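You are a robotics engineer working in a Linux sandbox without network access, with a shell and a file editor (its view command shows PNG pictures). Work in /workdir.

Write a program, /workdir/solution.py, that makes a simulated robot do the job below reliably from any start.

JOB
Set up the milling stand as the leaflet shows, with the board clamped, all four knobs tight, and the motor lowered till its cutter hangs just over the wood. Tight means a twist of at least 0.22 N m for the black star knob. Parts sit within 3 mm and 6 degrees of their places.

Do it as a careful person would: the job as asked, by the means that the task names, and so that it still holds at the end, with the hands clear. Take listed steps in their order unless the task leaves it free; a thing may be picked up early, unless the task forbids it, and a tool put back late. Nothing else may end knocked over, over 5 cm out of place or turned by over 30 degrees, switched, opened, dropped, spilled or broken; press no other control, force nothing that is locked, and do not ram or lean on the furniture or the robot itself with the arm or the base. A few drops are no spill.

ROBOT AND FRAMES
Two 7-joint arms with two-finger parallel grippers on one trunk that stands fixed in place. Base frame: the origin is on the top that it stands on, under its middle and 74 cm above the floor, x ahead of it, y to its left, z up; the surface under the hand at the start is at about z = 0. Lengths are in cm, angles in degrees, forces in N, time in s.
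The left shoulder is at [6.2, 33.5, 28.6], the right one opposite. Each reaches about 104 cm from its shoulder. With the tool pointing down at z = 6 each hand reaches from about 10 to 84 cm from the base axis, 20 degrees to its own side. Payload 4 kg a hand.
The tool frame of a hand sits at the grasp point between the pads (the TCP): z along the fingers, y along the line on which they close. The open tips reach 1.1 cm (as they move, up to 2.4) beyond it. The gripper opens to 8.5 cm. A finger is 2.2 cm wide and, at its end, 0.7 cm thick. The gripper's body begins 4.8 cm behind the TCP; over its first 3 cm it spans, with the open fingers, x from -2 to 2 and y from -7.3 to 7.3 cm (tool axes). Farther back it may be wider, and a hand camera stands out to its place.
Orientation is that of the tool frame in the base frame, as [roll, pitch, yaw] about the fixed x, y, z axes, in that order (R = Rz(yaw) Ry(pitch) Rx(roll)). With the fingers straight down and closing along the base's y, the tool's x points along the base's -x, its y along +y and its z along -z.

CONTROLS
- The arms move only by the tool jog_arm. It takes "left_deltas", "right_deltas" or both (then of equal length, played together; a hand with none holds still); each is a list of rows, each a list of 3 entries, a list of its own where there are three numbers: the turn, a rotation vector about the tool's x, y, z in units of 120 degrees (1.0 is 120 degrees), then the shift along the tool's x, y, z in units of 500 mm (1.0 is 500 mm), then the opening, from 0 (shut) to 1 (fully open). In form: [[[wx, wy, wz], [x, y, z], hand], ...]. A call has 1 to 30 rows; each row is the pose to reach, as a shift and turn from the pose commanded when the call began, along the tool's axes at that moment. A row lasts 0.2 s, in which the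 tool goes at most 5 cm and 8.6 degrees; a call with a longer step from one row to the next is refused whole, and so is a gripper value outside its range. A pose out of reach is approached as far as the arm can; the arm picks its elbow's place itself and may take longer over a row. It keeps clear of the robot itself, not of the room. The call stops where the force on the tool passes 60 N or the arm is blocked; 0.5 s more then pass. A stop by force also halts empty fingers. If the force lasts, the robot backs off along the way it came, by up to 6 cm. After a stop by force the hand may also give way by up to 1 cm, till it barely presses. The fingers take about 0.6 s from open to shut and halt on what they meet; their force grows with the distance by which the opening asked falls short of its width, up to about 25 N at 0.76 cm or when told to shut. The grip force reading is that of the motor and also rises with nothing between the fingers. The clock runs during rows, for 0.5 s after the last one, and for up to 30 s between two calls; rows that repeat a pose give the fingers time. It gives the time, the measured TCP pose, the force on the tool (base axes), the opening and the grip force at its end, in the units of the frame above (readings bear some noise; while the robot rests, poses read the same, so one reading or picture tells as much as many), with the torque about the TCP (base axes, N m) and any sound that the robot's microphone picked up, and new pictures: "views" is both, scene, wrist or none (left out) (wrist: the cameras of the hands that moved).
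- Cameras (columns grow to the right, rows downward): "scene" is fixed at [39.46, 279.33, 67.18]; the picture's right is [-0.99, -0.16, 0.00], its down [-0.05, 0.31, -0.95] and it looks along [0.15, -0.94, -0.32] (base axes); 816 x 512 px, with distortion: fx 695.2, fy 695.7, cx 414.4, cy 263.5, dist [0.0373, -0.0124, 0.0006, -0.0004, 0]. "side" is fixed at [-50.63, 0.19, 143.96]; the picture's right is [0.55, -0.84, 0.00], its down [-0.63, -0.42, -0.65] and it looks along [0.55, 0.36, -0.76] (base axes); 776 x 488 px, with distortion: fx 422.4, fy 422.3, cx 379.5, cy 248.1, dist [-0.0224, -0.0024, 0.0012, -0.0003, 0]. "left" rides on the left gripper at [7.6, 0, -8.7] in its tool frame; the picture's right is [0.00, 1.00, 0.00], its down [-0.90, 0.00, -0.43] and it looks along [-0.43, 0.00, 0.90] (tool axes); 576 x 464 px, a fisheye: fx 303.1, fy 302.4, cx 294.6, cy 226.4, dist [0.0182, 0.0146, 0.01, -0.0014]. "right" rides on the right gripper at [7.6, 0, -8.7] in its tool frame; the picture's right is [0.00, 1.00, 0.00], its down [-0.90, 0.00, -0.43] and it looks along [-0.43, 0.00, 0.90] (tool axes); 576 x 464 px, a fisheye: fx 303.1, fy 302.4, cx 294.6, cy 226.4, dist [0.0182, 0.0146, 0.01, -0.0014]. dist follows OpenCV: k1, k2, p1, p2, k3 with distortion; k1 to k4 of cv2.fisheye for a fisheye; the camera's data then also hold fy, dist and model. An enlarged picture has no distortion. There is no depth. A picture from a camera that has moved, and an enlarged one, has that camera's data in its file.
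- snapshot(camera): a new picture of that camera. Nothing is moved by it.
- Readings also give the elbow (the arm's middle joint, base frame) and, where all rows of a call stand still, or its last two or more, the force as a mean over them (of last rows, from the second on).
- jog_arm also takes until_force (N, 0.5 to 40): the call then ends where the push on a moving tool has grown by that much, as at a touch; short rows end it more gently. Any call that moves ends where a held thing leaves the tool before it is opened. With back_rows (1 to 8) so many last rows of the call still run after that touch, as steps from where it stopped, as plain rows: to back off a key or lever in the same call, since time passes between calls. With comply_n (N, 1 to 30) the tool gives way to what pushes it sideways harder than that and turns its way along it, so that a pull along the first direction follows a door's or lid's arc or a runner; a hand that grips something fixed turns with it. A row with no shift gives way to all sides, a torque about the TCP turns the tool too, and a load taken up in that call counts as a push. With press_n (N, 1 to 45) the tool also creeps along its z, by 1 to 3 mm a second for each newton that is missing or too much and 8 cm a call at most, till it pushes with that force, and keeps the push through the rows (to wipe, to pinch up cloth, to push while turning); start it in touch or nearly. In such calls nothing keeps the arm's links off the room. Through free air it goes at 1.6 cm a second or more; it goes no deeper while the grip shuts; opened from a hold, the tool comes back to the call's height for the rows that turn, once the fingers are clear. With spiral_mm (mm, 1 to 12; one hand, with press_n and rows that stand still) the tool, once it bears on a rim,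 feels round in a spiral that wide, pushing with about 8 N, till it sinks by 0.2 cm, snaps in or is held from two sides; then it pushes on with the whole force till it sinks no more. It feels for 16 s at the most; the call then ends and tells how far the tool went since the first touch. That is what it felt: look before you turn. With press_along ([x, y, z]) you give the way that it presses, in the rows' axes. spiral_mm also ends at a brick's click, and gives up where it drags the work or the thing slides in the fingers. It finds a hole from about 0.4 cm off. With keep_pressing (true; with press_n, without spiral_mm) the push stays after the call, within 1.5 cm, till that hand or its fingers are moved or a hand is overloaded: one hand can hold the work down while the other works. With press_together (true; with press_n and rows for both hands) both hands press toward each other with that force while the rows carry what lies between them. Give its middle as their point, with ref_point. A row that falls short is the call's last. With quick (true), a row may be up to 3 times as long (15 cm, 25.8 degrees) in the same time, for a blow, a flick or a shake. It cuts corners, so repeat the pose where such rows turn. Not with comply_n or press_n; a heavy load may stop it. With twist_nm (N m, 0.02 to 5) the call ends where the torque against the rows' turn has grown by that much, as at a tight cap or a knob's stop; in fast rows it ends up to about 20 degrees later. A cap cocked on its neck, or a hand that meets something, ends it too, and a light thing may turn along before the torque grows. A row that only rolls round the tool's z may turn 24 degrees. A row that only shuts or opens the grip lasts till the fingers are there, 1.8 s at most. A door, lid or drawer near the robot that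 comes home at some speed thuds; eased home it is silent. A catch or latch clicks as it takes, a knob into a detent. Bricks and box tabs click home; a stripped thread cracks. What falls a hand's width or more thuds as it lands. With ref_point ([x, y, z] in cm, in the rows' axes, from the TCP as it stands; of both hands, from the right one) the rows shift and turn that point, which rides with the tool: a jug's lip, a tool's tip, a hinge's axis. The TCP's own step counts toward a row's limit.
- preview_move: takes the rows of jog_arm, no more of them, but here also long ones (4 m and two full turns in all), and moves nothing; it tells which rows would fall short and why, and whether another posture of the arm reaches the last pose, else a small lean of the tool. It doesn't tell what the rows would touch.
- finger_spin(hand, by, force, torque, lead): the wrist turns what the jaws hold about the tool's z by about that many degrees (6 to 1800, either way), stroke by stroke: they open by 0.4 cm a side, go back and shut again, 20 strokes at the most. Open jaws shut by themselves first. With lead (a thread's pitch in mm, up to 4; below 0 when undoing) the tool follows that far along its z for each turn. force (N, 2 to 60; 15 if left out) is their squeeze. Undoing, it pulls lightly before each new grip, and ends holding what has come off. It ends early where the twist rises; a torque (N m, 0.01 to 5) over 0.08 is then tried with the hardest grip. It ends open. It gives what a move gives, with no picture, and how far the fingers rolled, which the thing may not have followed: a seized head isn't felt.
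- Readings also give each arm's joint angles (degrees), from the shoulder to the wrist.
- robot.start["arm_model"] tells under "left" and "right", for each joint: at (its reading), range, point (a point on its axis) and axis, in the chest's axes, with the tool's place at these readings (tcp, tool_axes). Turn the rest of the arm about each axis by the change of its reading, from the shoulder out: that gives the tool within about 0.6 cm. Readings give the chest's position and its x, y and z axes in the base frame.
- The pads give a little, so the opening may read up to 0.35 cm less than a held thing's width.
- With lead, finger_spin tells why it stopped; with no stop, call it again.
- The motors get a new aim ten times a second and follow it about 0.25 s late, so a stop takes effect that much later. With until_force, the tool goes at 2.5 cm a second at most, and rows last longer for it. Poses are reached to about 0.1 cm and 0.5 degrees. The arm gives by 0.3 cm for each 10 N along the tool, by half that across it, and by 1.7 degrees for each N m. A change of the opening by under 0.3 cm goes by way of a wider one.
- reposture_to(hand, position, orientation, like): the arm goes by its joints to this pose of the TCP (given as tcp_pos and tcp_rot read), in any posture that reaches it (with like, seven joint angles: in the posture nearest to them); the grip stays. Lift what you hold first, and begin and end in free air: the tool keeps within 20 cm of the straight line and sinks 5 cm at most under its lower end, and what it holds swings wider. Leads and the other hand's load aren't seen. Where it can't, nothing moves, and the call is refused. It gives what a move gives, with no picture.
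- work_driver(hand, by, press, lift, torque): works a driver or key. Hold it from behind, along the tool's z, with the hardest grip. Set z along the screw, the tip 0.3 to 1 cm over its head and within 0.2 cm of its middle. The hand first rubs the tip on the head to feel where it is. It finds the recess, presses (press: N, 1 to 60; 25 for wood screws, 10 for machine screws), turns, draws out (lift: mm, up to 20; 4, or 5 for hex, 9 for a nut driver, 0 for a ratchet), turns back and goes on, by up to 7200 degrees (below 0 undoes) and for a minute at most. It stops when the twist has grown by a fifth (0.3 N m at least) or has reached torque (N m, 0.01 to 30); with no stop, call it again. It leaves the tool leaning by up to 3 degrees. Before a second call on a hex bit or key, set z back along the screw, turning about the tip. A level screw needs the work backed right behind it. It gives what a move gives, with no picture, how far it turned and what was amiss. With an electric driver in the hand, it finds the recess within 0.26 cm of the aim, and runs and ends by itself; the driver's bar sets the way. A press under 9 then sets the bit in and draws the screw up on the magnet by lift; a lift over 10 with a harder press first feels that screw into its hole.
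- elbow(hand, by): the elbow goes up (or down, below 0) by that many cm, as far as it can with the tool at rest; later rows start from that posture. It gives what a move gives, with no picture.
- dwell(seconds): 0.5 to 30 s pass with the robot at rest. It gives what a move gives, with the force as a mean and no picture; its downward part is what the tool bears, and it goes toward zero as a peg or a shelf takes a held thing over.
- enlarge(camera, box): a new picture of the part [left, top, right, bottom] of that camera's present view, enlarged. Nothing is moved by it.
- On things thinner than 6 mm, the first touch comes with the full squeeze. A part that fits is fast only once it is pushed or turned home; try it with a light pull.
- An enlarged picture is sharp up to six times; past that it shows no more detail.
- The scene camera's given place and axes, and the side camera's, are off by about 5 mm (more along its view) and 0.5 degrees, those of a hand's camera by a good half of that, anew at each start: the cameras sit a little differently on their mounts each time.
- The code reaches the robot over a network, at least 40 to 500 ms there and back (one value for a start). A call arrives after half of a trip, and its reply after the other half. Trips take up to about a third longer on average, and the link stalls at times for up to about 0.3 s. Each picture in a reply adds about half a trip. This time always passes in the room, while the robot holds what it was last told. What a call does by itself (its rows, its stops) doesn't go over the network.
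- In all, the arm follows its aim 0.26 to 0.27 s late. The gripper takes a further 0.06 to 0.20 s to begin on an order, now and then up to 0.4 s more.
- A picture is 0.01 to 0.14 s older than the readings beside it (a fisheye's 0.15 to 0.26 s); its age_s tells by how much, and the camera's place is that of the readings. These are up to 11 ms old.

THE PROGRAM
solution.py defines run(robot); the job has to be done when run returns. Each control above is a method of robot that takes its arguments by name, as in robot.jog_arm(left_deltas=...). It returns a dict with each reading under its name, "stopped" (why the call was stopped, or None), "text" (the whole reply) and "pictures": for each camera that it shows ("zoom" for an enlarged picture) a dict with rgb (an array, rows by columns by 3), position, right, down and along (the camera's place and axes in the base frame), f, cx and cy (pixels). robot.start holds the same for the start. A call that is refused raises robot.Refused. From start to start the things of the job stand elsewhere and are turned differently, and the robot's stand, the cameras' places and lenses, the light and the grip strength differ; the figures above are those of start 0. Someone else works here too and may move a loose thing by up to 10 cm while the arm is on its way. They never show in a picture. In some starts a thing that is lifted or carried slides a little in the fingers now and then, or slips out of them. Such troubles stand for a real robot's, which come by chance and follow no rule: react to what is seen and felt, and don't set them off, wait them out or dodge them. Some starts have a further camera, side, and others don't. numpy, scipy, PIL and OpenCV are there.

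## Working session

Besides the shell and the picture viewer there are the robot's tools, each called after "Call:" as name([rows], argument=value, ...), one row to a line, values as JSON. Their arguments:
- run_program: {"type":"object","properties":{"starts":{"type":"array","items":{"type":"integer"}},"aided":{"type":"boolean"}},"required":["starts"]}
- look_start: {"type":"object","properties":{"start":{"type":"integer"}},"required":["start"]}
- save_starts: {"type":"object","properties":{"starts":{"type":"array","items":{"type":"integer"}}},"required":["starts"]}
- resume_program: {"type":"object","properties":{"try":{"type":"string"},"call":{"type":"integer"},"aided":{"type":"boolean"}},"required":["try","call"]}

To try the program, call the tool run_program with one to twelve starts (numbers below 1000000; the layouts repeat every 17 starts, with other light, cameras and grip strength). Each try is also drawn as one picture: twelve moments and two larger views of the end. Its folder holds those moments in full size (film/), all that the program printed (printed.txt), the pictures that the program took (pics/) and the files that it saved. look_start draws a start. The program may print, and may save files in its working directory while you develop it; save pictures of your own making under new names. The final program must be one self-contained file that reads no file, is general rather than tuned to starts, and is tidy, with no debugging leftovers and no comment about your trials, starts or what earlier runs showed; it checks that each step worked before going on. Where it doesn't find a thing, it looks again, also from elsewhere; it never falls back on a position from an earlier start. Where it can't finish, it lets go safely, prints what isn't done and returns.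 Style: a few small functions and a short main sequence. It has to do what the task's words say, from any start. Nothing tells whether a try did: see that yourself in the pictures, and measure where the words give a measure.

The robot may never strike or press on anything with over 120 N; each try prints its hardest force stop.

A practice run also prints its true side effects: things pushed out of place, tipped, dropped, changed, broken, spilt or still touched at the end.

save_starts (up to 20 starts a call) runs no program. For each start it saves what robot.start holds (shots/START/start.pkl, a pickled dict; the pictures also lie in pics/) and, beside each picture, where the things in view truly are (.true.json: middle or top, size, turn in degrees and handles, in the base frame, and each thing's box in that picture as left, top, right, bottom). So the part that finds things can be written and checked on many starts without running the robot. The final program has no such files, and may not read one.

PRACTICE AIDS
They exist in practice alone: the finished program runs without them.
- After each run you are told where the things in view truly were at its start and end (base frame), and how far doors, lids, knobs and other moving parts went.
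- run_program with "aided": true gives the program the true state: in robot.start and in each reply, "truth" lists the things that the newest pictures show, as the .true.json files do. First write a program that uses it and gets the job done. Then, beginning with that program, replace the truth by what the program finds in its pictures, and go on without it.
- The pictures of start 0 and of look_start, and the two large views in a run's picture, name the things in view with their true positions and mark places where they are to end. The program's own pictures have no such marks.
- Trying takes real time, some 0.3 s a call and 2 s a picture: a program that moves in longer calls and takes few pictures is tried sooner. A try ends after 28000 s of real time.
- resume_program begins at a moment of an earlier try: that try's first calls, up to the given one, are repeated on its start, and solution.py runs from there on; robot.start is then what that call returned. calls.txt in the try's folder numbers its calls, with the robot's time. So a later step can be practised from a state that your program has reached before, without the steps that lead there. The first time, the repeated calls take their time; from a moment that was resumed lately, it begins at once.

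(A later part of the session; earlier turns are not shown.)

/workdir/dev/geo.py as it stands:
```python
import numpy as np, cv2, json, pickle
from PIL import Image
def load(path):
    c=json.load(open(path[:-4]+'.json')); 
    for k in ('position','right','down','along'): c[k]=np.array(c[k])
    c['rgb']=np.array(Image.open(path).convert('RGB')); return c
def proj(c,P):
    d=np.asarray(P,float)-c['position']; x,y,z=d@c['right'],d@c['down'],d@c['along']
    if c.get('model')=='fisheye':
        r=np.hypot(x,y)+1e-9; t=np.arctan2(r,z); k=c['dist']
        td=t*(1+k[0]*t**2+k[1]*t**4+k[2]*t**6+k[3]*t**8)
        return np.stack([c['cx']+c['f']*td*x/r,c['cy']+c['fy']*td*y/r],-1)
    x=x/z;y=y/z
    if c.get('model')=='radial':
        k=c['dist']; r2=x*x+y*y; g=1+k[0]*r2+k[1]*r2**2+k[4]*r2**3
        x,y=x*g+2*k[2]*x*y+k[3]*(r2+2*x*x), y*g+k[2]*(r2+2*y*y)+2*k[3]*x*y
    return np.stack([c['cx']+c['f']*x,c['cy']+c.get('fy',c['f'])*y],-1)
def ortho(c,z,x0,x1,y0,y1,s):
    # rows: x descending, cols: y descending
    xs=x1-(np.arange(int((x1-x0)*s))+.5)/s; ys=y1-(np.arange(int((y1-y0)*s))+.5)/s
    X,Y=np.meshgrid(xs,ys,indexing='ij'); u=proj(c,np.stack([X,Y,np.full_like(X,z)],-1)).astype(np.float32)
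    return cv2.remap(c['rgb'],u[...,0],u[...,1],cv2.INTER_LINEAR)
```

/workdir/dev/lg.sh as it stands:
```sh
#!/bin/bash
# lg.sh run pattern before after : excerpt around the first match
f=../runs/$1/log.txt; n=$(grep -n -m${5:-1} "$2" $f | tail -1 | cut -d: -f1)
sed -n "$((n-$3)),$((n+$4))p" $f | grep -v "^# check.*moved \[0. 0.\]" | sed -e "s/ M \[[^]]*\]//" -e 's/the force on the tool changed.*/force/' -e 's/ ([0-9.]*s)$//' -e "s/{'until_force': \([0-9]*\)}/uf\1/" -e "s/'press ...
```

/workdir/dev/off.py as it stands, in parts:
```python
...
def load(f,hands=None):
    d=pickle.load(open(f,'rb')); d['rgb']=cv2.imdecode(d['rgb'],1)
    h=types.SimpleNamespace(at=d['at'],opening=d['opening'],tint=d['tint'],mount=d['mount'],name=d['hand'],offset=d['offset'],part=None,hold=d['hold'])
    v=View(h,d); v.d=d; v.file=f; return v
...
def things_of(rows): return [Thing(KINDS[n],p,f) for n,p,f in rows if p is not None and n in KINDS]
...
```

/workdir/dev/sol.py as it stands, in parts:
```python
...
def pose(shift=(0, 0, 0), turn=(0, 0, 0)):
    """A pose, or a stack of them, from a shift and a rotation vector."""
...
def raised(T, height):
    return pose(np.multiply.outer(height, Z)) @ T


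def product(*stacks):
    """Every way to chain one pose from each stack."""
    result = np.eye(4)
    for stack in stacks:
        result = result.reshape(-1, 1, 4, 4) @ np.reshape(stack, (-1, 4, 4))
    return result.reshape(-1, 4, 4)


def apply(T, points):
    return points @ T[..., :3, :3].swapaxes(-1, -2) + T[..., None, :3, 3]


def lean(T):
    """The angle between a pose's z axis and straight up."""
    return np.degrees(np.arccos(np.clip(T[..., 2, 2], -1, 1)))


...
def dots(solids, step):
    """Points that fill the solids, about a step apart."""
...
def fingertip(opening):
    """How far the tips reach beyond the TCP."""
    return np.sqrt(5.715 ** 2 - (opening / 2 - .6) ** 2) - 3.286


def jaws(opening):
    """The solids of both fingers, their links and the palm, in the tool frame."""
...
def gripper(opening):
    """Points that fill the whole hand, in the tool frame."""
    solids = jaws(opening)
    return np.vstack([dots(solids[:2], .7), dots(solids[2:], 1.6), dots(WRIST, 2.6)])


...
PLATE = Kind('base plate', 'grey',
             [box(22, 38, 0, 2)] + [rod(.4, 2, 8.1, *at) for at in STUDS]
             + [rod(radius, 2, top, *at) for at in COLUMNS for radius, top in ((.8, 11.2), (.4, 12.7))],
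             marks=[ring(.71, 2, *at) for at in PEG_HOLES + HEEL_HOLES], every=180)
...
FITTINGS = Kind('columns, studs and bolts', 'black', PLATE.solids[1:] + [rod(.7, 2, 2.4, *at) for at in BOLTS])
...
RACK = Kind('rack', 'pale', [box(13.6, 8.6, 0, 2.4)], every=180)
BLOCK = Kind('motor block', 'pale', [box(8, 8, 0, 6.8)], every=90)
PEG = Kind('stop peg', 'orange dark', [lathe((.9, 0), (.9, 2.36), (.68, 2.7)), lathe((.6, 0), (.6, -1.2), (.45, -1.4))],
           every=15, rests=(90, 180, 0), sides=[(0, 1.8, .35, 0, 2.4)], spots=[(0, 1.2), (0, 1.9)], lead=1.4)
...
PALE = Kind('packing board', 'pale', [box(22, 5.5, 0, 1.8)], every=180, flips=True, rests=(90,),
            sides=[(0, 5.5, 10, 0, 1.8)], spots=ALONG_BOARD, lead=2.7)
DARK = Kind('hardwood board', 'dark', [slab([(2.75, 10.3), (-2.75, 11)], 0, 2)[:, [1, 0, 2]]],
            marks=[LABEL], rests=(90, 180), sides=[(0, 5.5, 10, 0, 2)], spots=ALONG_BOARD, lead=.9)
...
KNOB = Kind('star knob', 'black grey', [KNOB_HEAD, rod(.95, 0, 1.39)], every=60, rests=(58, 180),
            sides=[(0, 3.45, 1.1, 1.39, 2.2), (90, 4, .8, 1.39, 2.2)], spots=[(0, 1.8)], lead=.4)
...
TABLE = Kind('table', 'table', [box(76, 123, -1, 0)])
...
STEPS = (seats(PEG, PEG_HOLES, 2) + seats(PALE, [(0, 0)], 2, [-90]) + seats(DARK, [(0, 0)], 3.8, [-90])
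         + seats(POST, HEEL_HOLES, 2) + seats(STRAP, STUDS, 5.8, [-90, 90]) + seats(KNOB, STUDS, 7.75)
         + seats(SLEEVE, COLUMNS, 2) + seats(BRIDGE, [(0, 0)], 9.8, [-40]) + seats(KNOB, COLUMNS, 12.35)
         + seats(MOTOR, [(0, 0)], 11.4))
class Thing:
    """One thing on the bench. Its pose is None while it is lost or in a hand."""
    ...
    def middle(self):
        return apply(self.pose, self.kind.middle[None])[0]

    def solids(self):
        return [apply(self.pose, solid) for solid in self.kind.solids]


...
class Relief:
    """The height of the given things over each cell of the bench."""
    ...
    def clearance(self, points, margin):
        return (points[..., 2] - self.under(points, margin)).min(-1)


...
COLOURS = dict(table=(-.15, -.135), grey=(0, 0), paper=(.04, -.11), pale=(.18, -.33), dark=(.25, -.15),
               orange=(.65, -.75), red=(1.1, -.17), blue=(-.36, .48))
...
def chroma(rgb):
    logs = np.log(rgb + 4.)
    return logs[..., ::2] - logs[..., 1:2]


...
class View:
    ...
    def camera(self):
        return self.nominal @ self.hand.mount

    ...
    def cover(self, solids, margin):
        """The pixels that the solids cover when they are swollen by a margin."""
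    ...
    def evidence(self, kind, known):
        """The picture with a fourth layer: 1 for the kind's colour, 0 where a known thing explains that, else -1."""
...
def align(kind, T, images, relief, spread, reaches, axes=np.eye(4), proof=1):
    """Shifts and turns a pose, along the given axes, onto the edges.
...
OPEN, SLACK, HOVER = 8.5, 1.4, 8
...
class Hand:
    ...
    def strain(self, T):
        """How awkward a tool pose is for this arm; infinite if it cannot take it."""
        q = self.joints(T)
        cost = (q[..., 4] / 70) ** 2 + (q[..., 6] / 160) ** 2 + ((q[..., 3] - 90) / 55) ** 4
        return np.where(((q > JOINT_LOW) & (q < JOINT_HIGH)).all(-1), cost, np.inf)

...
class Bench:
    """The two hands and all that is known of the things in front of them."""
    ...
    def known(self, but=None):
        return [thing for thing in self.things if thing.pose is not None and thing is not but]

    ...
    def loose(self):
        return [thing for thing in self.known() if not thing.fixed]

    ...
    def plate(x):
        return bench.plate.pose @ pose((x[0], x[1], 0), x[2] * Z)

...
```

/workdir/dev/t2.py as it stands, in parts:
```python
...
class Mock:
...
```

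View /workdir/pics/a.jpg

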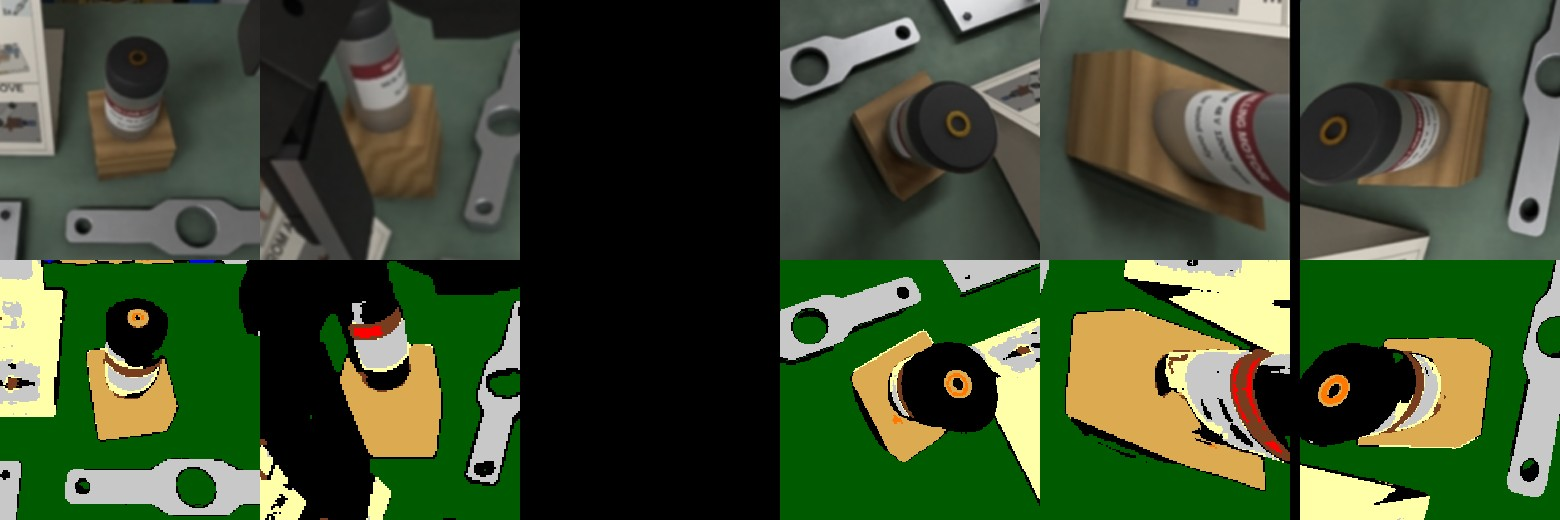

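```bash
cd /workdir/dev; export OMP_NUM_THREADS=1 OPENBLAS_NUM_THREADS=1; cat > t16.py <<'E'
from off import *
import t2
def bench_at(f,extra=()):
    d=pickle.load(open(f,'rb')); b=Bench(t2.Mock(0)); b.things=things_of(d['things'])+list(extra); b.table,b.plate=b.things[:2]; return b
def why(b,thing,T):
    kind, relief = thing.kind, Relief(b.known(thing) + [Thing(thing.kind, T)])
    grips, widths, grip_costs = map(np.array, zip(*kind.grips()))
    tools = product(T, kind.likes, grips); W=np.resize(widths,len(tools)); tilt=180-lean(tools)
    live=(tilt<66)&(tools[:,2,3]>1); print('tilt ok',live.sum())
    ok=np.array([np.isfinite(h.strain(tools)+h.strain(raised(tools,HOVER))) for h in b.hands])&live; print('reach',ok.sum(1))
    for width in set(widths):
        tips = (fingertip(width) - fingertip(width + SLACK)) * Z; o=ok&(W==width)
        for nm,points,margin,height in (('fing',dots(jaws(width+SLACK)[:2], .7) + tips,.2,.15),('grip',gripper(width + SLACK) + tips,.2,.15),('hover',gripper(OPEN), .8, 1 - HOVER)):
            idx=np.flatnonzero(o.any(0)); o[:,idx]&=relief.clearance(apply(tools[idx],points),margin)>=height; print(nm,o.sum(1),[sorted(set(tilt[r].round().tolist())) for r in o])
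if __name__=='__main__':
    b=bench_at(sorted(glob.glob('../runs/014_start16/v*.pkl'))[-1]); k=[t for t in b.loose() if t.kind is KNOB]; print([t.pose[:3,3].round(1) for t in k]); why(b,k[0],k[0].pose)
    print([(t.kind.name,t.pose[:2,3].round(1).tolist()) for t in b.known() if norm(t.pose[:2,3]-k[0].pose[:2,3])<20])
    p=Thing(PEG,pose((29.59,-13.82,0),139*Z)@pose(2*Z)@PEG.rests[1]); b=bench_at(sorted(glob.glob('../runs/014_start21/v*.pkl'))[-1],[p]); why(b,p,p.pose)
    why(b,p,b.plate.pose@STEPS[1][1])
    for g in PEG.grips():print(round(180-lean(g.tool)),g.tool[:3,3].round(1),end=';') if g.tool[1,1]>0 else 0
E
python3 t16.py; for s in 14 25; do python3 - <<E
from off import *
for f in sorted(glob.glob('../runs/014_start$s/v*.pkl')):
    d=pickle.load(open(f,'rb')); t=[(t['name'][:4],np.round(t['centre'],2).tolist()) for t in d['truth'] or [] if 'board' in t['name'] and abs(t['centre'][0]-30.5)<1 and t['centre'][2]>2]
    if t and int(f[-7:-4])<190: print(f[-7:-4],d['held'],t)
E
done
```

```text
[array([ 31.5, -11.3,   2.4])]
tilt ok 756
reach [552 420]
fing [40 46] [[0.0, 15.0], [0.0, 15.0]]
grip [40 46] [[0.0, 15.0], [0.0, 15.0]]
hover [40 46] [[0.0, 15.0], [0.0, 15.0]]
fing [12 10] [[0.0], [0.0]]
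grip [12 10] [[0.0], [0.0]]
hover [12 10] [[0.0], [0.0]]
[('motor block', [50.7, -9.0]), ('milling motor', [50.8, -9.0]), ('strap clamp', [30.3, 7.9]), ('star knob', [30.4, 7.9]), ('star knob', [31.5, -11.3]), ('heel post', [30.4, 4.3])]
tilt ok 2180
reach [1458 1278]
fing [36 12] [[0.0, 15.0, 30.0], [0.0, 15.0]]
grip [36 12] [[0.0, 15.0, 30.0], [0.0, 15.0]]
hover [36 12] [[0.0, 15.0, 30.0], [0.0, 15.0]]
tilt ok 2976
reach [2164 1372]
fing [988 636] [[0.0, 15.0, 30.0, 45.0, 60.0], [0.0, 15.0, 30.0, 45.0, 60.0]]
grip [850 520] [[0.0, 15.0, 30.0, 45.0, 60.0], [0.0, 15.0, 30.0, 45.0, 60.0]]
hover [832 518] [[0.0, 15.0, 30.0, 45.0, 60.0], [0.0, 15.0, 30.0, 45.0, 60.0]]
0 [0.  0.  3.3];0 [0.  0.  2.9];0 [0.  0.  2.4];0 [0.  0.  1.6];15 [0.5 0.  3.2];15 [0.4 0.  2.9];15 [0.3 0.  2.4];15 [0.1 0.  1.6];30 [1.1 0.  3. ];30 [0.9 0.  2.7];30 [0.6 0.  2.3];30 [0.2 0.  1.6];45 [1.5 0.  2.7];45 [1.2 0.  2.4];45 [0.9 0.  2.1];45 [0.3 0.  1.5];60 [1.8 0.  2.3];60 [1.5 0.  2.1];60 [1.1 0.  1.8];60 [0.4 0.  1.4];75 [2.  0.  1.7];75 [1.7 0.  1.6];75 [1.2 0.  1.5];75 [0.4 0.  1.3];90 [2.1 0.  1.2];90 [1.7 0.  1.2];90 [1.2 0.  1.2];90 [0.4 0.  1.2];105 [2.  0.  0.7];105 [1.7 0.  0.8];105 [1.2 0.  0.9];105 [0.4 0.  1.1];120 [1.8 0.  0.1];120 [1.5 0.  0.3];120 [1.1 0.  0.6];120 [0.4 0.  1. ];135 [ 1.5  0.  -0.3];135 [ 1.2  0.  -0. ];135 [0.9 0.  0.3];135 [0.3 0.  0.9];150 [ 1.1  0.  -0.6];150 [ 0.9  0.  -0.3];150 [0.6 0.  0.1];150 [0.2 0.  0.8];165 [ 0.5  0.  -0.8];165 [ 0.4  0.  -0.5];165 [0.3 0.  0. ];165 [0.1 0.  0.8];180 [ 0.   0.  -0.9];180 [ 0.   0.  -0.5];180 [ 0.  0. -0.];180 [0.  0.  0.8];165 [-0.5  0.  -0.8];165 [-0.4  0.  -0.5];165 [-0.3  0.   0. ];165 [-0.1  0.   0.8];150 [-1.1  0.  -0.6];150 [-0.9  0.  -0.3];150 [-0.6  0.   0.1];150 [-0.2  0.   0.8];135 [-1.5  0.  -0.3];135 [-1.2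  0.  -0. ];135 [-0.9  0.   0.3];135 [-0.3  0.   0.9];120 [-1.8  0.   0.1];120 [-1.5  0.   0.3];120 [-1.1  0.   0.6];120 [-0.4  0.   1. ];105 [-2.   0.   0.7];105 [-1.7  0.   0.8];105 [-1.2  0.   0.9];105 [-0.4  0.   1.1];90 [-2.1  0.   1.2];90 [-1.7  0.   1.2];90 [-1.2  0.   1.2];90 [-0.4  0.   1.2];75 [-2.   0.   1.7];75 [-1.7  0.   1.6];75 [-1.2  0.   1.5];75 [-0.4  0.   1.3];60 [-1.8  0.   2.3];60 [-1.5  0.   2.1];60 [-1.1  0.   1.8];60 [-0.4  0.   1.4];45 [-1.5  0.   2.7];45 [-1.2  0.   2.4];45 [-0.9  0.   2.1];45 [-0.3  0.   1.5];30 [-1.1  0.   3. ];30 [-0.9  0.   2.7];30 [-0.6  0.   2.3];30 [-0.2  0.   1.6];15 [-0.5  0.   3.2];15 [-0.4  0.   2.9];15 [-0.3  0.   2.4];15 [-0.1  0.   1.6];0 [0.  0.  3.1];0 [0.  0.  2.3];15 [0.4 0.  3.6];15 [0.3 0.  3.1];15 [0.1 0.  2.3];30 [0.9 0.  3.4];30 [0.6 0.  3. ];30 [0.2 0.  2.3];45 [1.2 0.  3.1];45 [0.9 0.  2.8];45 [0.3 0.  2.2];60 [1.5 0.  2.8];60 [1.1 0.  2.5];60 [0.4 0.  2.1];75 [2.  0.  2.4];75 [1.7 0.  2.3];75 [1.2 0.  2.2];75 [0.4 0.  2. ];90 [2.1 0.  1.9];90 [1.7 0.  1.9];90 [1.2 0.  1.9];90 [0.4 0.  1.9];105 [2.  0.  1.4];105 [1.7 0.  1.5];105 [1.2 0.  1.6];105 [0.4 0.  1.8];120 [2.1 0.  0.7];120 [1.8 0.  0.8];120 [1.5 0.  1. ];120 [1.1 0.  1.3];120 [0.4 0.  1.7];135 [1.7 0.  0.2];135 [1.5 0.  0.4];135 [1.2 0.  0.7];135 [0.9 0.  1. ];150 [ 1.4  0.  -0.5];150 [ 1.2  0.  -0.2];150 [1.1 0.  0.1];150 [0.9 0.  0.4];150 [0.6 0.  0.8];165 [ 0.7  0.  -0.7];165 [ 0.6  0.  -0.4];165 [ 0.5  0.  -0.1];165 [0.4 0.  0.2];165 [0.3 0.  0.7];180 [ 0.   0.  -0.8];180 [ 0.   0.  -0.5];180 [ 0.   0.  -0.2];180 [0.  0.  0.2];180 [0.  0.  0.7];165 [-0.7  0.  -0.7];165 [-0.6  0.  -0.4];165 [-0.5  0.  -0.1];165 [-0.4  0.   0.2];165 [-0.3  0.   0.7];150 [-1.4  0.  -0.5];150 [-1.2  0.  -0.2];150 [-1.1  0.   0.1];150 [-0.9  0.   0.4];150 [-0.6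  0.   0.8];135 [-1.7  0.   0.2];135 [-1.5  0.   0.4];135 [-1.2  0.   0.7];135 [-0.9  0.   1. ];120 [-2.1  0.   0.7];120 [-1.8  0.   0.8];120 [-1.5  0.   1. ];120 [-1.1  0.   1.3];120 [-0.4  0.   1.7];105 [-2.   0.   1.4];105 [-1.7  0.   1.5];105 [-1.2  0.   1.6];105 [-0.4  0.   1.8];90 [-2.1  0.   1.9];90 [-1.7  0.   1.9];90 [-1.2  0.   1.9];90 [-0.4  0.   1.9];75 [-2.   0.   2.4];75 [-1.7  0.   2.3];75 [-1.2  0.   2.2];75 [-0.4  0.   2. ];60 [-1.5  0.   2.8];60 [-1.1  0.   2.5];60 [-0.4  0.   2.1];45 [-1.2  0.   3.1];45 [-0.9  0.   2.8];45 [-0.3  0.   2.2];30 [-0.9  0.   3.4];30 [-0.6  0.   3. ];30 [-0.2  0.   2.3];15 [-0.4  0.   3.6];15 [-0.3  0.   3.1];15 [-0.1  0.   2.3];119 packing board [('pale', [30.5, -20.0, 7.5])]
124 None [('pale', [30.4, -20.1, 2.9])]
128 None [('pale', [30.4, -20.1, 2.9])]
137 None [('pale', [30.4, -20.1, 2.9])]
139 None [('pale', [30.4, -20.1, 2.9])]
141 None [('pale', [30.4, -20.1, 2.9])]
145 None [('pale', [30.4, -20.1, 2.9])]
150 hardwood board [('pale', [30.4, -20.1, 2.9])]
155 hardwood board [('pale', [30.4, -20.1, 2.9]), ('dark', [30.5, -20.1, 7.6])]
161 None [('pale', [30.4, -20.1, 2.9]), ('dark', [30.5, -19.7, 4.8])]
163 None [('pale', [30.4, -20.1, 2.9]), ('dark', [30.5, -19.7, 4.8])]
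168 hardwood board [('pale', [30.4, -20.0, 2.9]), ('dark', [30.4, -19.6, 4.8])]
173 hardwood board [('pale', [30.5, -20.4, 5.7]), ('dark', [30.5, -20.0, 7.6])]
178 None [('pale', [30.5, -20.4, 2.9]), ('dark', [30.5, -20.0, 4.8])]
182 None [('pale', [30.5, -20.4, 2.9]), ('dark', [30.5, -20.0, 4.8])]
187 heel post [('pale', [30.5, -20.4, 2.9]), ('dark', [30.5, -20.0, 4.8])]
119 packing board [('pale', [30.4, 19.8, 7.7])]
124 None [('pale', [30.4, 19.8, 2.9])]
126 None [('pale', [30.4, 19.8, 2.9])]
131 hardwood board [('pale', [30.4, 19.8, 2.9])]
136 hardwood board [('pale', [30.4, 19.8, 2.9]), ('dark', [30.6, 20.0, 7.7])]
141 None [('pale', [30.4, 19.8, 2.9]), ('dark', [30.6, 20.1, 4.8])]
144 None [('pale', [30.4, 19.8, 2.9]), ('dark', [30.6, 20.1, 4.8])]
149 hardwood board [('pale', [30.6, 19.9, 2.9]), ('dark', [30.6, 20.1, 4.8])]
154 hardwood board [('pale', [30.3, 19.7, 5.8]), ('dark', [30.3, 19.9, 7.7])]
159 None [('pale', [30.4, 19.6, 2.9]), ('dark', [30.4, 19.9, 4.8])]
162 None [('pale', [30.4, 19.6, 2.9]), ('dark', [30.4, 19.9, 4.8])]
167 heel post [('pale', [30.4, 19.6, 2.9]), ('dark', [30.4, 19.9, 4.8])]
172 heel post [('pale', [30.4, 19.6, 2.9]), ('dark', [30.4, 19.9, 4.8])]
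177 None [('pale', [30.4, 19.6, 2.9]), ('dark', [30.4, 19.9, 4.8])]
181 None [('pale', [30.4, 19.6, 2.9]), ('dark', [30.4, 19.9, 4.8])]
186 heel post [('pale', [30.4, 19.6, 2.9]), ('dark', [30.4, 19.9, 4.8])]
```

```bash
cd /workdir/dev; ./lg.sh 014_start26 "fell short" 12 0 | grep -v "check\|view"; ./lg.sh 014_start27 "fell short" 12 26 | grep -v "check\|view"; ./lg.sh 014_start27 "REFUSED" 5 0| grep -v "check\|view"; ./lg.sh 014_start14 "does not sit" 24 0 | grep -v "view"; ./lg.sh 014_start16 "fingers missed" 0 40 | grep "search\|MISH\|check star"
```

```text
==== depth sleeve -> [40.0, 12.32, 2.0] hd 0.2 lean 0.0
# plan depth sleeve left cost 2.0 tilt 0 at [ 15.6 -25.7   6.9] grip [0.  0.  6.9] w 2.8 to seat
262 946s r rep  [14.1, -63.28, 36.96] [-179.9, 0.0, -74.8] F [-0.6, -1.3, 0.8] w 8.53 [-62, 0, 13, 95, 0, 85, 0]
263 947s l jog  [14.14, 63.27, 40.87] [-179.9, 0.0, 75.0] F [0.8, 0.6, 0.4] w 8.46 [-78, 0, -2, 87, 0, 92, 0]
264 957s l rep  [15.29, -24.15, 40.84] [179.8, 0.0, -16.5] F [0.8, 0.3, -0.6] w 8.46 [80, 43, 0, 22, 0, 113, -64]
265 958s l jog  [15.43, -24.92, 28.25] [179.8, 0.0, -16.5] F [-0.7, -0.5, 0.6] w 8.46 [80, 40, 0, 52, 0, 87, -64]
267 961s l jog  [15.43, -24.93, 28.24] [179.8, 0.0, -16.5] F [0.0, 1.0, -1.3] w 4.25 [80, 40, 0, 52, 0, 87, -64]
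268 963s l jog uf8 [15.47, -24.92, 24.24] [179.8, 0.0, -16.5] F [0.0, 0.4, -0.8] w 4.25 [80, 41, -1, 58, 0, 80, -64]
269 964s l jog uf6 [15.46, -24.92, 23.52] [179.8, 0.0, -16.5] F [-0.2, 0.2, 0.0] w 4.25 [80, 41, -1, 59, 0, 79, -64]
!! MISHAP the hand fell short
==== depth sleeve -> [39.75, -17.65, 2.0] hd 0.9 lean 0.0
# plan depth sleeve left cost 4.7 tilt 15 at [ 16.7 -41.7   6.8] grip [0.6 0.  6.8] w 2.8 to seat
275 988s r rep  [14.1, -63.23, 36.93] [179.9, 0.2, -75.2] F [0.5, 0.9, -0.1] w 8.52 [-52, 0, 22, 95, 0, 85, 0]
276 991s l jog  [14.13, 63.33, 53.76] [-180.0, 0.0, 75.1] F [0.1, -0.9, -0.3] w 8.52 [-63, 4, 14, 59, -1, 116, 1]
277 998s l rep  [12.22, -20.25, 53.82] [179.8, -15.0, -112.6] F [-1.1, -0.3, -0.9] w 8.52 [77, 31, -2, 20, -7, 115, 28]
278 1000s l jog  [14.18, -29.57, 36.82] [179.8, -14.9, -112.5] F [0.1, -0.4, 0.2] w 8.52 [77, 37, -1, 44, -7, 86, 33]
280 1001s l jog  [14.21, -29.59, 36.83] [179.8, -14.9, -112.5] F [0.0, 0.4, -0.1] w 4.2 [77, 37, -1, 44, -7, 85, 33]
281 1002s l jog uf8 [14.21, -29.59, 36.83] [179.8, -14.9, -112.5] F [0.3, -0.6, 0.7] w 4.2 [77, 37, -1, 44, -7, 85, 33]
282 1003s l jog uf6 [14.2, -29.61, 35.54] [179.8, -14.9, -112.5] F [-0.3, -0.1, 0.4] w 4.2 [77, 36, -1, 47, -7, 83, 33]
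!! MISHAP the hand fell short
283 1005s l jog  [14.2, -29.61, 35.54] [179.8, -14.9, -112.5] F [-0.6, -1.2, -0.8] w 5.4 [77, 36, -1, 47, -7, 83, 33]
284 1006s l jog  [14.15, -29.53, 43.45] [179.8, -14.9, -112.6] F [-0.1, 0.1, -1.0] w 5.4 [77, 41, -1, 23, -7, 102, 31]
285 1008s l jog  [14.16, -29.54, 43.52] [179.8, -14.9, -112.6] F [-0.9, 0.0, 0.0] w 8.52 [77, 41, -1, 23, -7, 102, 31]
# plan depth sleeve left cost 6.5 tilt 15 at [ 16.6 -41.8   6.8] grip [0.6 0.  6.8] w 2.8 to seat
286 1011s l jog  [13.38, -25.98, 49.87] [179.9, -15.1, -112.9] F [-0.1, -0.2, -1.0] w 8.52 [78, 43, -2, 6, -7, 117, 29]
287 1021s l rep  [12.2, -20.21, 53.76] [179.8, 14.9, 67.2] F [-0.8, 0.3, -0.2] w 8.52 [78, 31, 1, 21, -9, 114, -150]
288 1023s l jog  [14.32, -30.68, 34.93] [179.8, 14.9, 67.2] F [0.2, -0.1, 0.0] w 8.52 [79, 38, 1, 45, -9, 83, -145]
290 1025s l jog  [14.32, -30.68, 34.96] [179.8, 14.9, 67.2] F [0.2, 0.9, -0.4] w 4.24 [79, 38, 1, 45, -9, 83, -145]
291 1026s l jog uf8 [14.32, -30.68, 34.96] [179.8, 14.9, 67.2] F [-1.2, -0.7, 0.0] w 4.24 [79, 38, 1, 45, -9, 83, -145]
292 1027s l jog uf6 [14.32, -30.68, 34.96] [179.8, 14.9, 67.2] F [0.4, 1.4, -0.4] w 4.24 [79, 38, 1, 45, -9, 83, -145]
!! MISHAP the hand fell short
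293 1028s l jog  [14.32, -30.68, 34.96] [179.8, 14.9, 67.2] F [-0.2, -0.2, -0.1] w 5.45 [79, 38, 1, 45, -9, 83, -145]
294 1030s l jog  [14.38, -30.71, 42.96] [180.0, 15.0, 67.3] F [0.0, 0.3, -0.2] w 5.45 [78, 44, 1, 18, -10, 104, -148]
295 1031s l jog  [14.38, -30.71, 42.95] [180.0, 15.0, 67.3] F [-1.1, 0.0, 0.7] w 8.52 [78, 44, 1, 18, -10, 104, -148]
# plan depth sleeve right cost 7.5 tilt 30 at [ 17.2 -43.    6.3] grip [1.  0.  6.3] w 2.8 to seat
296 1034s l jog  [13.94, -28.55, 47.31] [179.8, 15.2, 67.3] F [-0.8, -0.7, 0.0] w 8.52 [78, 48, 1, 1, -11, 117, -151]
297 1046s l rep  [14.13, 63.25, 46.82] [179.8, -0.2, 74.9] F [0.7, 0.0, -0.1] w 8.52 [-71, 0, 4, 76, 0, 102, 0]
298 1048s l jog  [14.04, 63.16, 36.99] [179.8, -0.2, 74.9] F [0.9, -0.5, 0.5] w 8.52 [-70, 0, 5, 95, 0, 84, 0]
299 1050s r rep  [17.18, -42.99, 14.27] [180.0, 29.8, -37.6] F [0.3, 0.0, 0.6] w 8.52 [-39, 19, 1, 129, 1, 60, 1]
301 1052s r jog  [17.22, -42.89, 14.3] [-180.0, 29.8, -36.6] F [0.4, 0.7, 0.5] w 4.18 [-38, 19, 0, 129, 1, 60, 1]
234 706s r jog  [30.48, -22.14, 18.43] [179.8, -0.5, -162.6] F [0.8, -0.3, 0.5] w 6.4 [93, 33, 102, 128, -36, 65, -134]
235 708s r jog  [30.49, -22.15, 18.4] [179.9, -0.6, -162.6] F [0.3, 0.1, 1.0] w 8.48 [93, 33, 102, 128, -36, 65, -134]
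==== star knob -> [30.27, 2.12, 7.75] hd 0.9 lean 0.0
# plan star knob left cost 3.3 tilt 0 at [ 20.1 -33.8   2.9] grip [0.  0.  2.9] w 3.45 to seat
236 717s r rep  [14.09, -63.27, 36.92] [180.0, 0.2, -75.1] F [0.5, -0.3, -0.3] w 8.48 [-59, 0, 16, 95, 0, 85, 0]
237 reposture_to REFUSED it found no way there; nothing moved {'position': [19.9, -32.9, 23.9], 'like': [78.0, 59.7, 0.0, 21.0, -0.0, 99.3, 8.7], 'orientation': [180.0, 0.0, -86.8]}
142 350s r rep  [14.05, -63.23, 36.99] [-179.9, 0.2, -75.2] F [0.5, -0.3, -0.1] w 8.53 [-47, 0, 27, 95, 0, 85, 0]
143 357s l rep  [10.27, -6.04, 14.65] [179.9, 15.0, -90.7] F [0.0, 0.5, -0.1] w 8.52 [83, 32, -2, 95, 2, 66, 4]
144 358s l jog  [10.22, -5.86, 10.47] [179.9, 15.2, -90.6] F [0.1, -0.5, -0.2] w 8.52 [83, 36, -2, 98, 3, 60, 3]
# check hardwood board 1.00 True [10.31, -2.7, 0.0] hd -90.6 lean 0.0 moved [0.01 0.29] err [0.01, 0.2, 0.0] true yaw -91.0 tilt 0
146 361s l jog  [10.28, -5.62, 10.5] [179.9, 15.0, -90.6] F [0.5, 0.0, 0.4] w 6.92 [83, 35, -2, 99, 3, 59, 3]
147 363s l jog uf8 [10.26, -5.65, 6.61] [179.9, 15.0, -90.6] F [-0.4, -0.3, -0.1] w 6.92 [83, 40, -2, 100, 3, 54, 3]
148 365s l jog uf6 [10.36, -5.56, 2.6] [179.9, 15.1, -90.6] F [-0.1, 0.8, -0.8] w 6.92 [83, 44, -1, 102, 2, 48, 3]
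149 367s l jog  [10.37, -5.58, 2.65] [179.9, 15.0, -90.6] F [-0.3, 0.7, 0.1] w 5.47 [83, 44, -1, 102, 2, 48, 3]
# in_hand hardwood board seen-hold [-0.    0.28 -0.19] rot(tool) [-1.1 -0.1 -0. ] | hold err [-0.0, 0.18, 0.05] true yaw -91.0 tilt 0 hd -90.6
151 369s l jog uf25 [10.36, -5.73, 3.59] [179.9, 14.9, -90.7] F [-0.8, 0.5, -1.9] w 5.47 [83, 43, -1, 101, 2, 49, 3]
152 371s l jog  [10.43, -5.72, 16.62] [179.9, 15.0, -90.6] F [0.3, 0.0, -1.2] w 5.47 [82, 30, -2, 95, 2, 69, 4]
153 375s l rep  [30.53, -22.88, 16.5] [179.7, 15.0, -89.7] F [0.0, 0.3, -1.2] w 5.47 [68, 62, 0, 31, 5, 100, 21]
154 376s l jog  [30.51, -22.84, 9.28] [179.8, 14.9, -89.7] F [0.6, -1.3, -0.4] w 5.47 [68, 64, 0, 39, 5, 90, 20]
# in_hand hardwood board seen-hold [ 0.02 -0.18 -0.  ] rot(tool) [-1.1  0.9 -0.5] | hold err [-0.01, 0.11, 0.08] true yaw -90.0 tilt 0 hd -89.6
156 378s l jog uf10 [30.4, -22.34, 9.0] [179.9, 15.7, -90.2] F [-0.3, 0.2, -0.6] w 5.47 [68, 64, 0, 40, 6, 89, 20]
157 380s l jog uf8 [30.45, -22.44, 6.4] [179.9, 15.6, -90.1] F [1.0, 0.2, -1.6] w 5.47 [68, 65, 0, 41, 6, 87, 20] stopped in row 2 (left hand): force
158 382s l jog  [30.39, -22.34, 6.42] [179.9, 15.7, -90.1] F [0.6, 0.7, -0.3] w 6.62 [68, 65, 0, 42, 6, 86, 19]
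159 383s l jog  [30.51, -22.37, 14.41] [179.8, 15.8, -90.1] F [-0.3, 0.3, -0.1] w 6.62 [68, 62, 0, 35, 6, 97, 21]
160 385s l jog  [30.46, -22.38, 14.37] [179.8, 15.8, -90.1] F [0.0, 0.7, 0.0] w 8.51 [68, 62, 0, 35, 6, 97, 21]
# check hardwood board 1.02 True [30.45, -19.7, 3.8] hd -89.7 lean 0.0 moved [-0.06  0.31] err [-0.05, 0.0, 0.0] true yaw -90.0 tilt 0
!! MISHAP the hardwood board does not sit right
!! MISHAP the fingers missed the star knob
# check star knob 0.74 True [31.23, -6.32, 0.0] hd 45.7 lean 0.0 moved [-0.05 -0.04] 
!! MISHAP something is not where it was
# check star knob 0.91 True [31.18, -6.22, 0.0] hd 45.4 lean 0.0 moved [-0.04  0.1 ] 
# check star knob 0.79 True [11.1, 1.04, 0.0] hd 30.1 lean 0.0 moved [-0.13  0.19] err [-0.1, 0.14, 0.03] true yaw 90.0 tilt 0
# check star knob 0.91 True [17.96, -6.37, 0.0] hd 9.7 lean 0.0 moved [-0.08  0.09] err [-0.14, 0.13, 0.03] true yaw 70.0 tilt 0
# search star knob 0.87 [31.81, -11.91, 2.45] hd 4.4 lean 180.0 
# check star knob 0.66 True [31.18, -6.22, 0.0] hd 46.1 lean 0.0 moved [-0. -0.] 
# check star knob 0.92 True [31.72, -12.04, 2.45] hd 4.9 lean 180.0 moved [-0.09 -0.12] 
```

```bash
cd /workdir/dev; export OMP_NUM_THREADS=1 OPENBLAS_NUM_THREADS=1; cat > t17.py <<'E'
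from off import *
R=[]
for d in sorted(glob.glob('../runs/01[34]_start*')):
  out=[]
  for f in sorted(glob.glob(d+'/v*.pkl')):
    dd=pickle.load(open(f,'rb'))
    if dd['held'] or any(n=='what is not yet seen' for n,_,_ in dd['things']): continue
    th=things_of(dd['things']); c=[t for t in th if t.kind in(PALE,DARK) and not t.fixed and norm(t.pose[:2,3]-th[1].pose[:2,3])<1.5]
    if not c or norm(dd['at'][:2,3]-c[0].pose[:2,3])>9 or dd['at'][2,3]>18: continue
    v=load(f); p=c[0]; known=[t for t in th if t is not p and t.kind.colours]; rel=Relief(known)
    m=align(p.kind,p.pose,{v:v.evidence(p.kind,known)},rel,(1,1,0,0,0,8),(1.2,.8,.5,.3,.2))
    tr=[t for t in dd['truth'] if t['name'].endswith(p.kind.name)][0]; y0=round(th[1].pose[1,3]/10)*10; true=np.array(tr['centre'][:2])-(30.5,y0)
    P=dd['offset']@th[1].pose; others=[t for t in th if t.kind not in(PLATE,FITTINGS) and t.kind.colours]
    q=align(PLATE,P,{v:v.evidence(PLATE,others)},Relief(others),(.3,.3,0,0,0,.5),(.6,.4,.3,.2))
    a=(m.pose-P)[:2,3]; b=(m.pose-q.pose)[:2,3]; R.append([*(a-true),*(b-true),*(P[:2,3]-(30.5,y0)),*true])
    out.append(f"{p.kind.name[:4]}{dd['hand'][0]} true{(true*10).round().astype(int)} A{((a-true)*10).round(1)} B{((b-true)*10).round(1)}")
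  print(d[-7:],*out)
print(np.std(R,0).round(3),np.mean(R,0).round(3),np.abs(R).max(0).round(2))
E
python3 t17.py | cut -c1-220
```

```text
start12 packl true[ 0 -1] A[0.4 0.4] B[0.3 0.4] hardr true[-1  1] A[ 0.2 -0.1] B[ 0.5 -0.4]
start17 packl true[1 2] A[ 0.2 -0. ] B[-0.1  0.3] packr true[1 2] A[-0.8 -0.5] B[-0.4 -0.3] packr true[1 1] A[-0.4 -0.7] B[-0.3 -0.4] hardl true[0 1] A[ 0.1 -0.5] B[ 0.1 -0. ]
_start7 packl true[1 1] A[0.  0.1] B[-0.3  0.4] hardl true[0 0] A[ 0.6 -1.1] B[ 0.5 -1.1]
start13 packl true[-1  0] A[0.1 0.3] B[0.2 0.1] hardl true[0 0] A[-0.3  0.4] B[-0.1  0.8]
start14 packl true[-1 -1] A[-0.4  1. ] B[-0.1  1.1] hardl true[0 3] A[-0.6  0.1] B[-0.4 -0. ] hardl true[0 3] A[-0.6  0.1] B[-0.3  0.4] hardl true[0 0] A[0.3 0.1] B[0.3 0.2]
start15 packl true[1 0] A[0.3 1.3] B[0.1 0.6] hardr true[1 1] A[-0.3 -0.7] B[-0.1 -0.6]
start16 packl true[-1  1] A[ 0.2 -0.3] B[-0.1  0.5] hardl true[-1  2] A[ 0.1 -1. ] B[-0.2 -0.4]
start18 packl true[-1 -2] A[0.9 0.6] B[0.5 0.5] hardl true[2 0] A[-0.1 -0.8] B[-0.3 -0.9]
start20 packl true[ 0 -1] A[-0.2  1. ] B[0.2 1.1] hardl true[0 0] A[ 0.3 -0. ] B[ 0.4 -0.1]
start21
start23
start25 packl true[-1 -2] A[-0.5  1. ] B[-0.2  0.9] hardl true[1 1] A[0.7 0.5] B[ 0.3 -0. ] hardr true[1 1] A[1.4 0. ] B[ 0.3 -0.3] hardr true[-1 -1] A[0.  0.3] B[-0.1 -0.6]
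start26 packl true[1 0] A[-0.2  0.2] B[-0.3  0.4] hardl true[-1  0] A[0.6 0.3] B[0.2 0. ]
start27 packr true[1 0] A[-0.2  0.2] B[0.  0.1] hardr true[1 0] A[-0.1 -0.3] B[-0.2 -0.2]
start28 packl true[-1 -1] A[0.2 0.2] B[0.5 0.2] hardr true[-2 -1] A[ 0.3 -0.4] B[ 0.1 -0.4]
[0.046 0.058 0.028 0.053 0.054 0.057 0.095 0.124] [0.007 0.005 0.003 0.007 0.002 0.011 0.003 0.031] [0.14 0.13 0.05 0.11 0.13 0.11 0.2  0.3 ]
```

```bash
cd /workdir/dev; export OMP_NUM_THREADS=1 OPENBLAS_NUM_THREADS=1; cat > t18.py <<'E'
from off import *
from multiprocessing import Pool
def one(f):
    v=load(f); th=things_of(v.d['things']); out=[]
    if v.d['held'] or th[1].kind is not PLATE: return out
    jaw=v.cover(v.jaws,.4); cam=v.camera()[:3,3]; ch=chroma(v.rgb)-v.hand.tint
    for t in th:
        if not t.kind.sides and t.kind not in (RACK,BLOCK) or norm(t.middle()-cam)>42: continue
        tr=[q for q in v.d['truth'] or [] if q['name'].endswith(t.kind.name) and norm(q['centre']-t.middle())<.6]
        if t.kind.sides and not tr: continue
        m=v.cover(t.solids()[:1],0); m=cv2.erode(m.astype(np.uint8),np.ones((7,7),np.uint8))>0
        occ=v.cover([s for o in th if o is not t and o.kind.colours and o.kind not in(TABLE,PLATE) and max(s[:,2].max() for s in o.solids())>t.middle()[2]+.5 for s in o.solids()],.3)
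        m&=~jaw&~occ
        if m.sum()>25: i=np.random.permutation(m.sum())[:150]; out.append((t.kind.name,f,ch[m][i],v.rgb.max(2)[m][i],v.colours['black'][m][i]))
    return out
if __name__=='__main__':
    fs=sorted(glob.glob('../runs/01[34]_start*/v*.pkl'))
    pickle.dump(sum(Pool(2).map(one,fs,8),[]),open('pix.pkl','wb'))
E
time python3 t18.py; cat > t19.py <<'E'
from off import *
import matplotlib; matplotlib.use('Agg'); import matplotlib.pyplot as plt
R=pickle.load(open('pix.pkl','rb')); names=sorted({r[0] for r in R}); fig,ax=plt.subplots(3,4,figsize=(16,10))
g=np.dstack(np.mgrid[-1:1.6:.01,-1.3:1:.01]); near=norm(g[...,None,:]-list(COLOURS.values()),axis=-1).argmin(-1)
for a,n in zip(ax.ravel(),names):
    rows=[r for r in R if r[0]==n]; c=np.vstack([r[2][~r[4]] for r in rows])
    a.pcolormesh(g[...,0],g[...,1],near,cmap='Pastel1'); a.plot(c[:,0],c[:,1],'k,',alpha=.15); m=np.array([np.median(r[2],0) for r in rows]); a.plot(*m.T,'r.',ms=2); a.set_title(f'{n} {len(rows)}')
plt.tight_layout(); plt.savefig('/workdir/pics/a.jpg',dpi=90)
E
python3 t19.py
```

```text
real	3m54.517s
user	6m32.074s
sys	0m58.204s
Traceback (most recent call last):
  File "/workdir/dev/t19.py", line 2, in <module>
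    import matplotlib; matplotlib.use('Agg'); import matplotlib.pyplot as plt
    ^^^^^^^^^^^^^^^^^
ModuleNotFoundError: No module named 'matplotlib'
```

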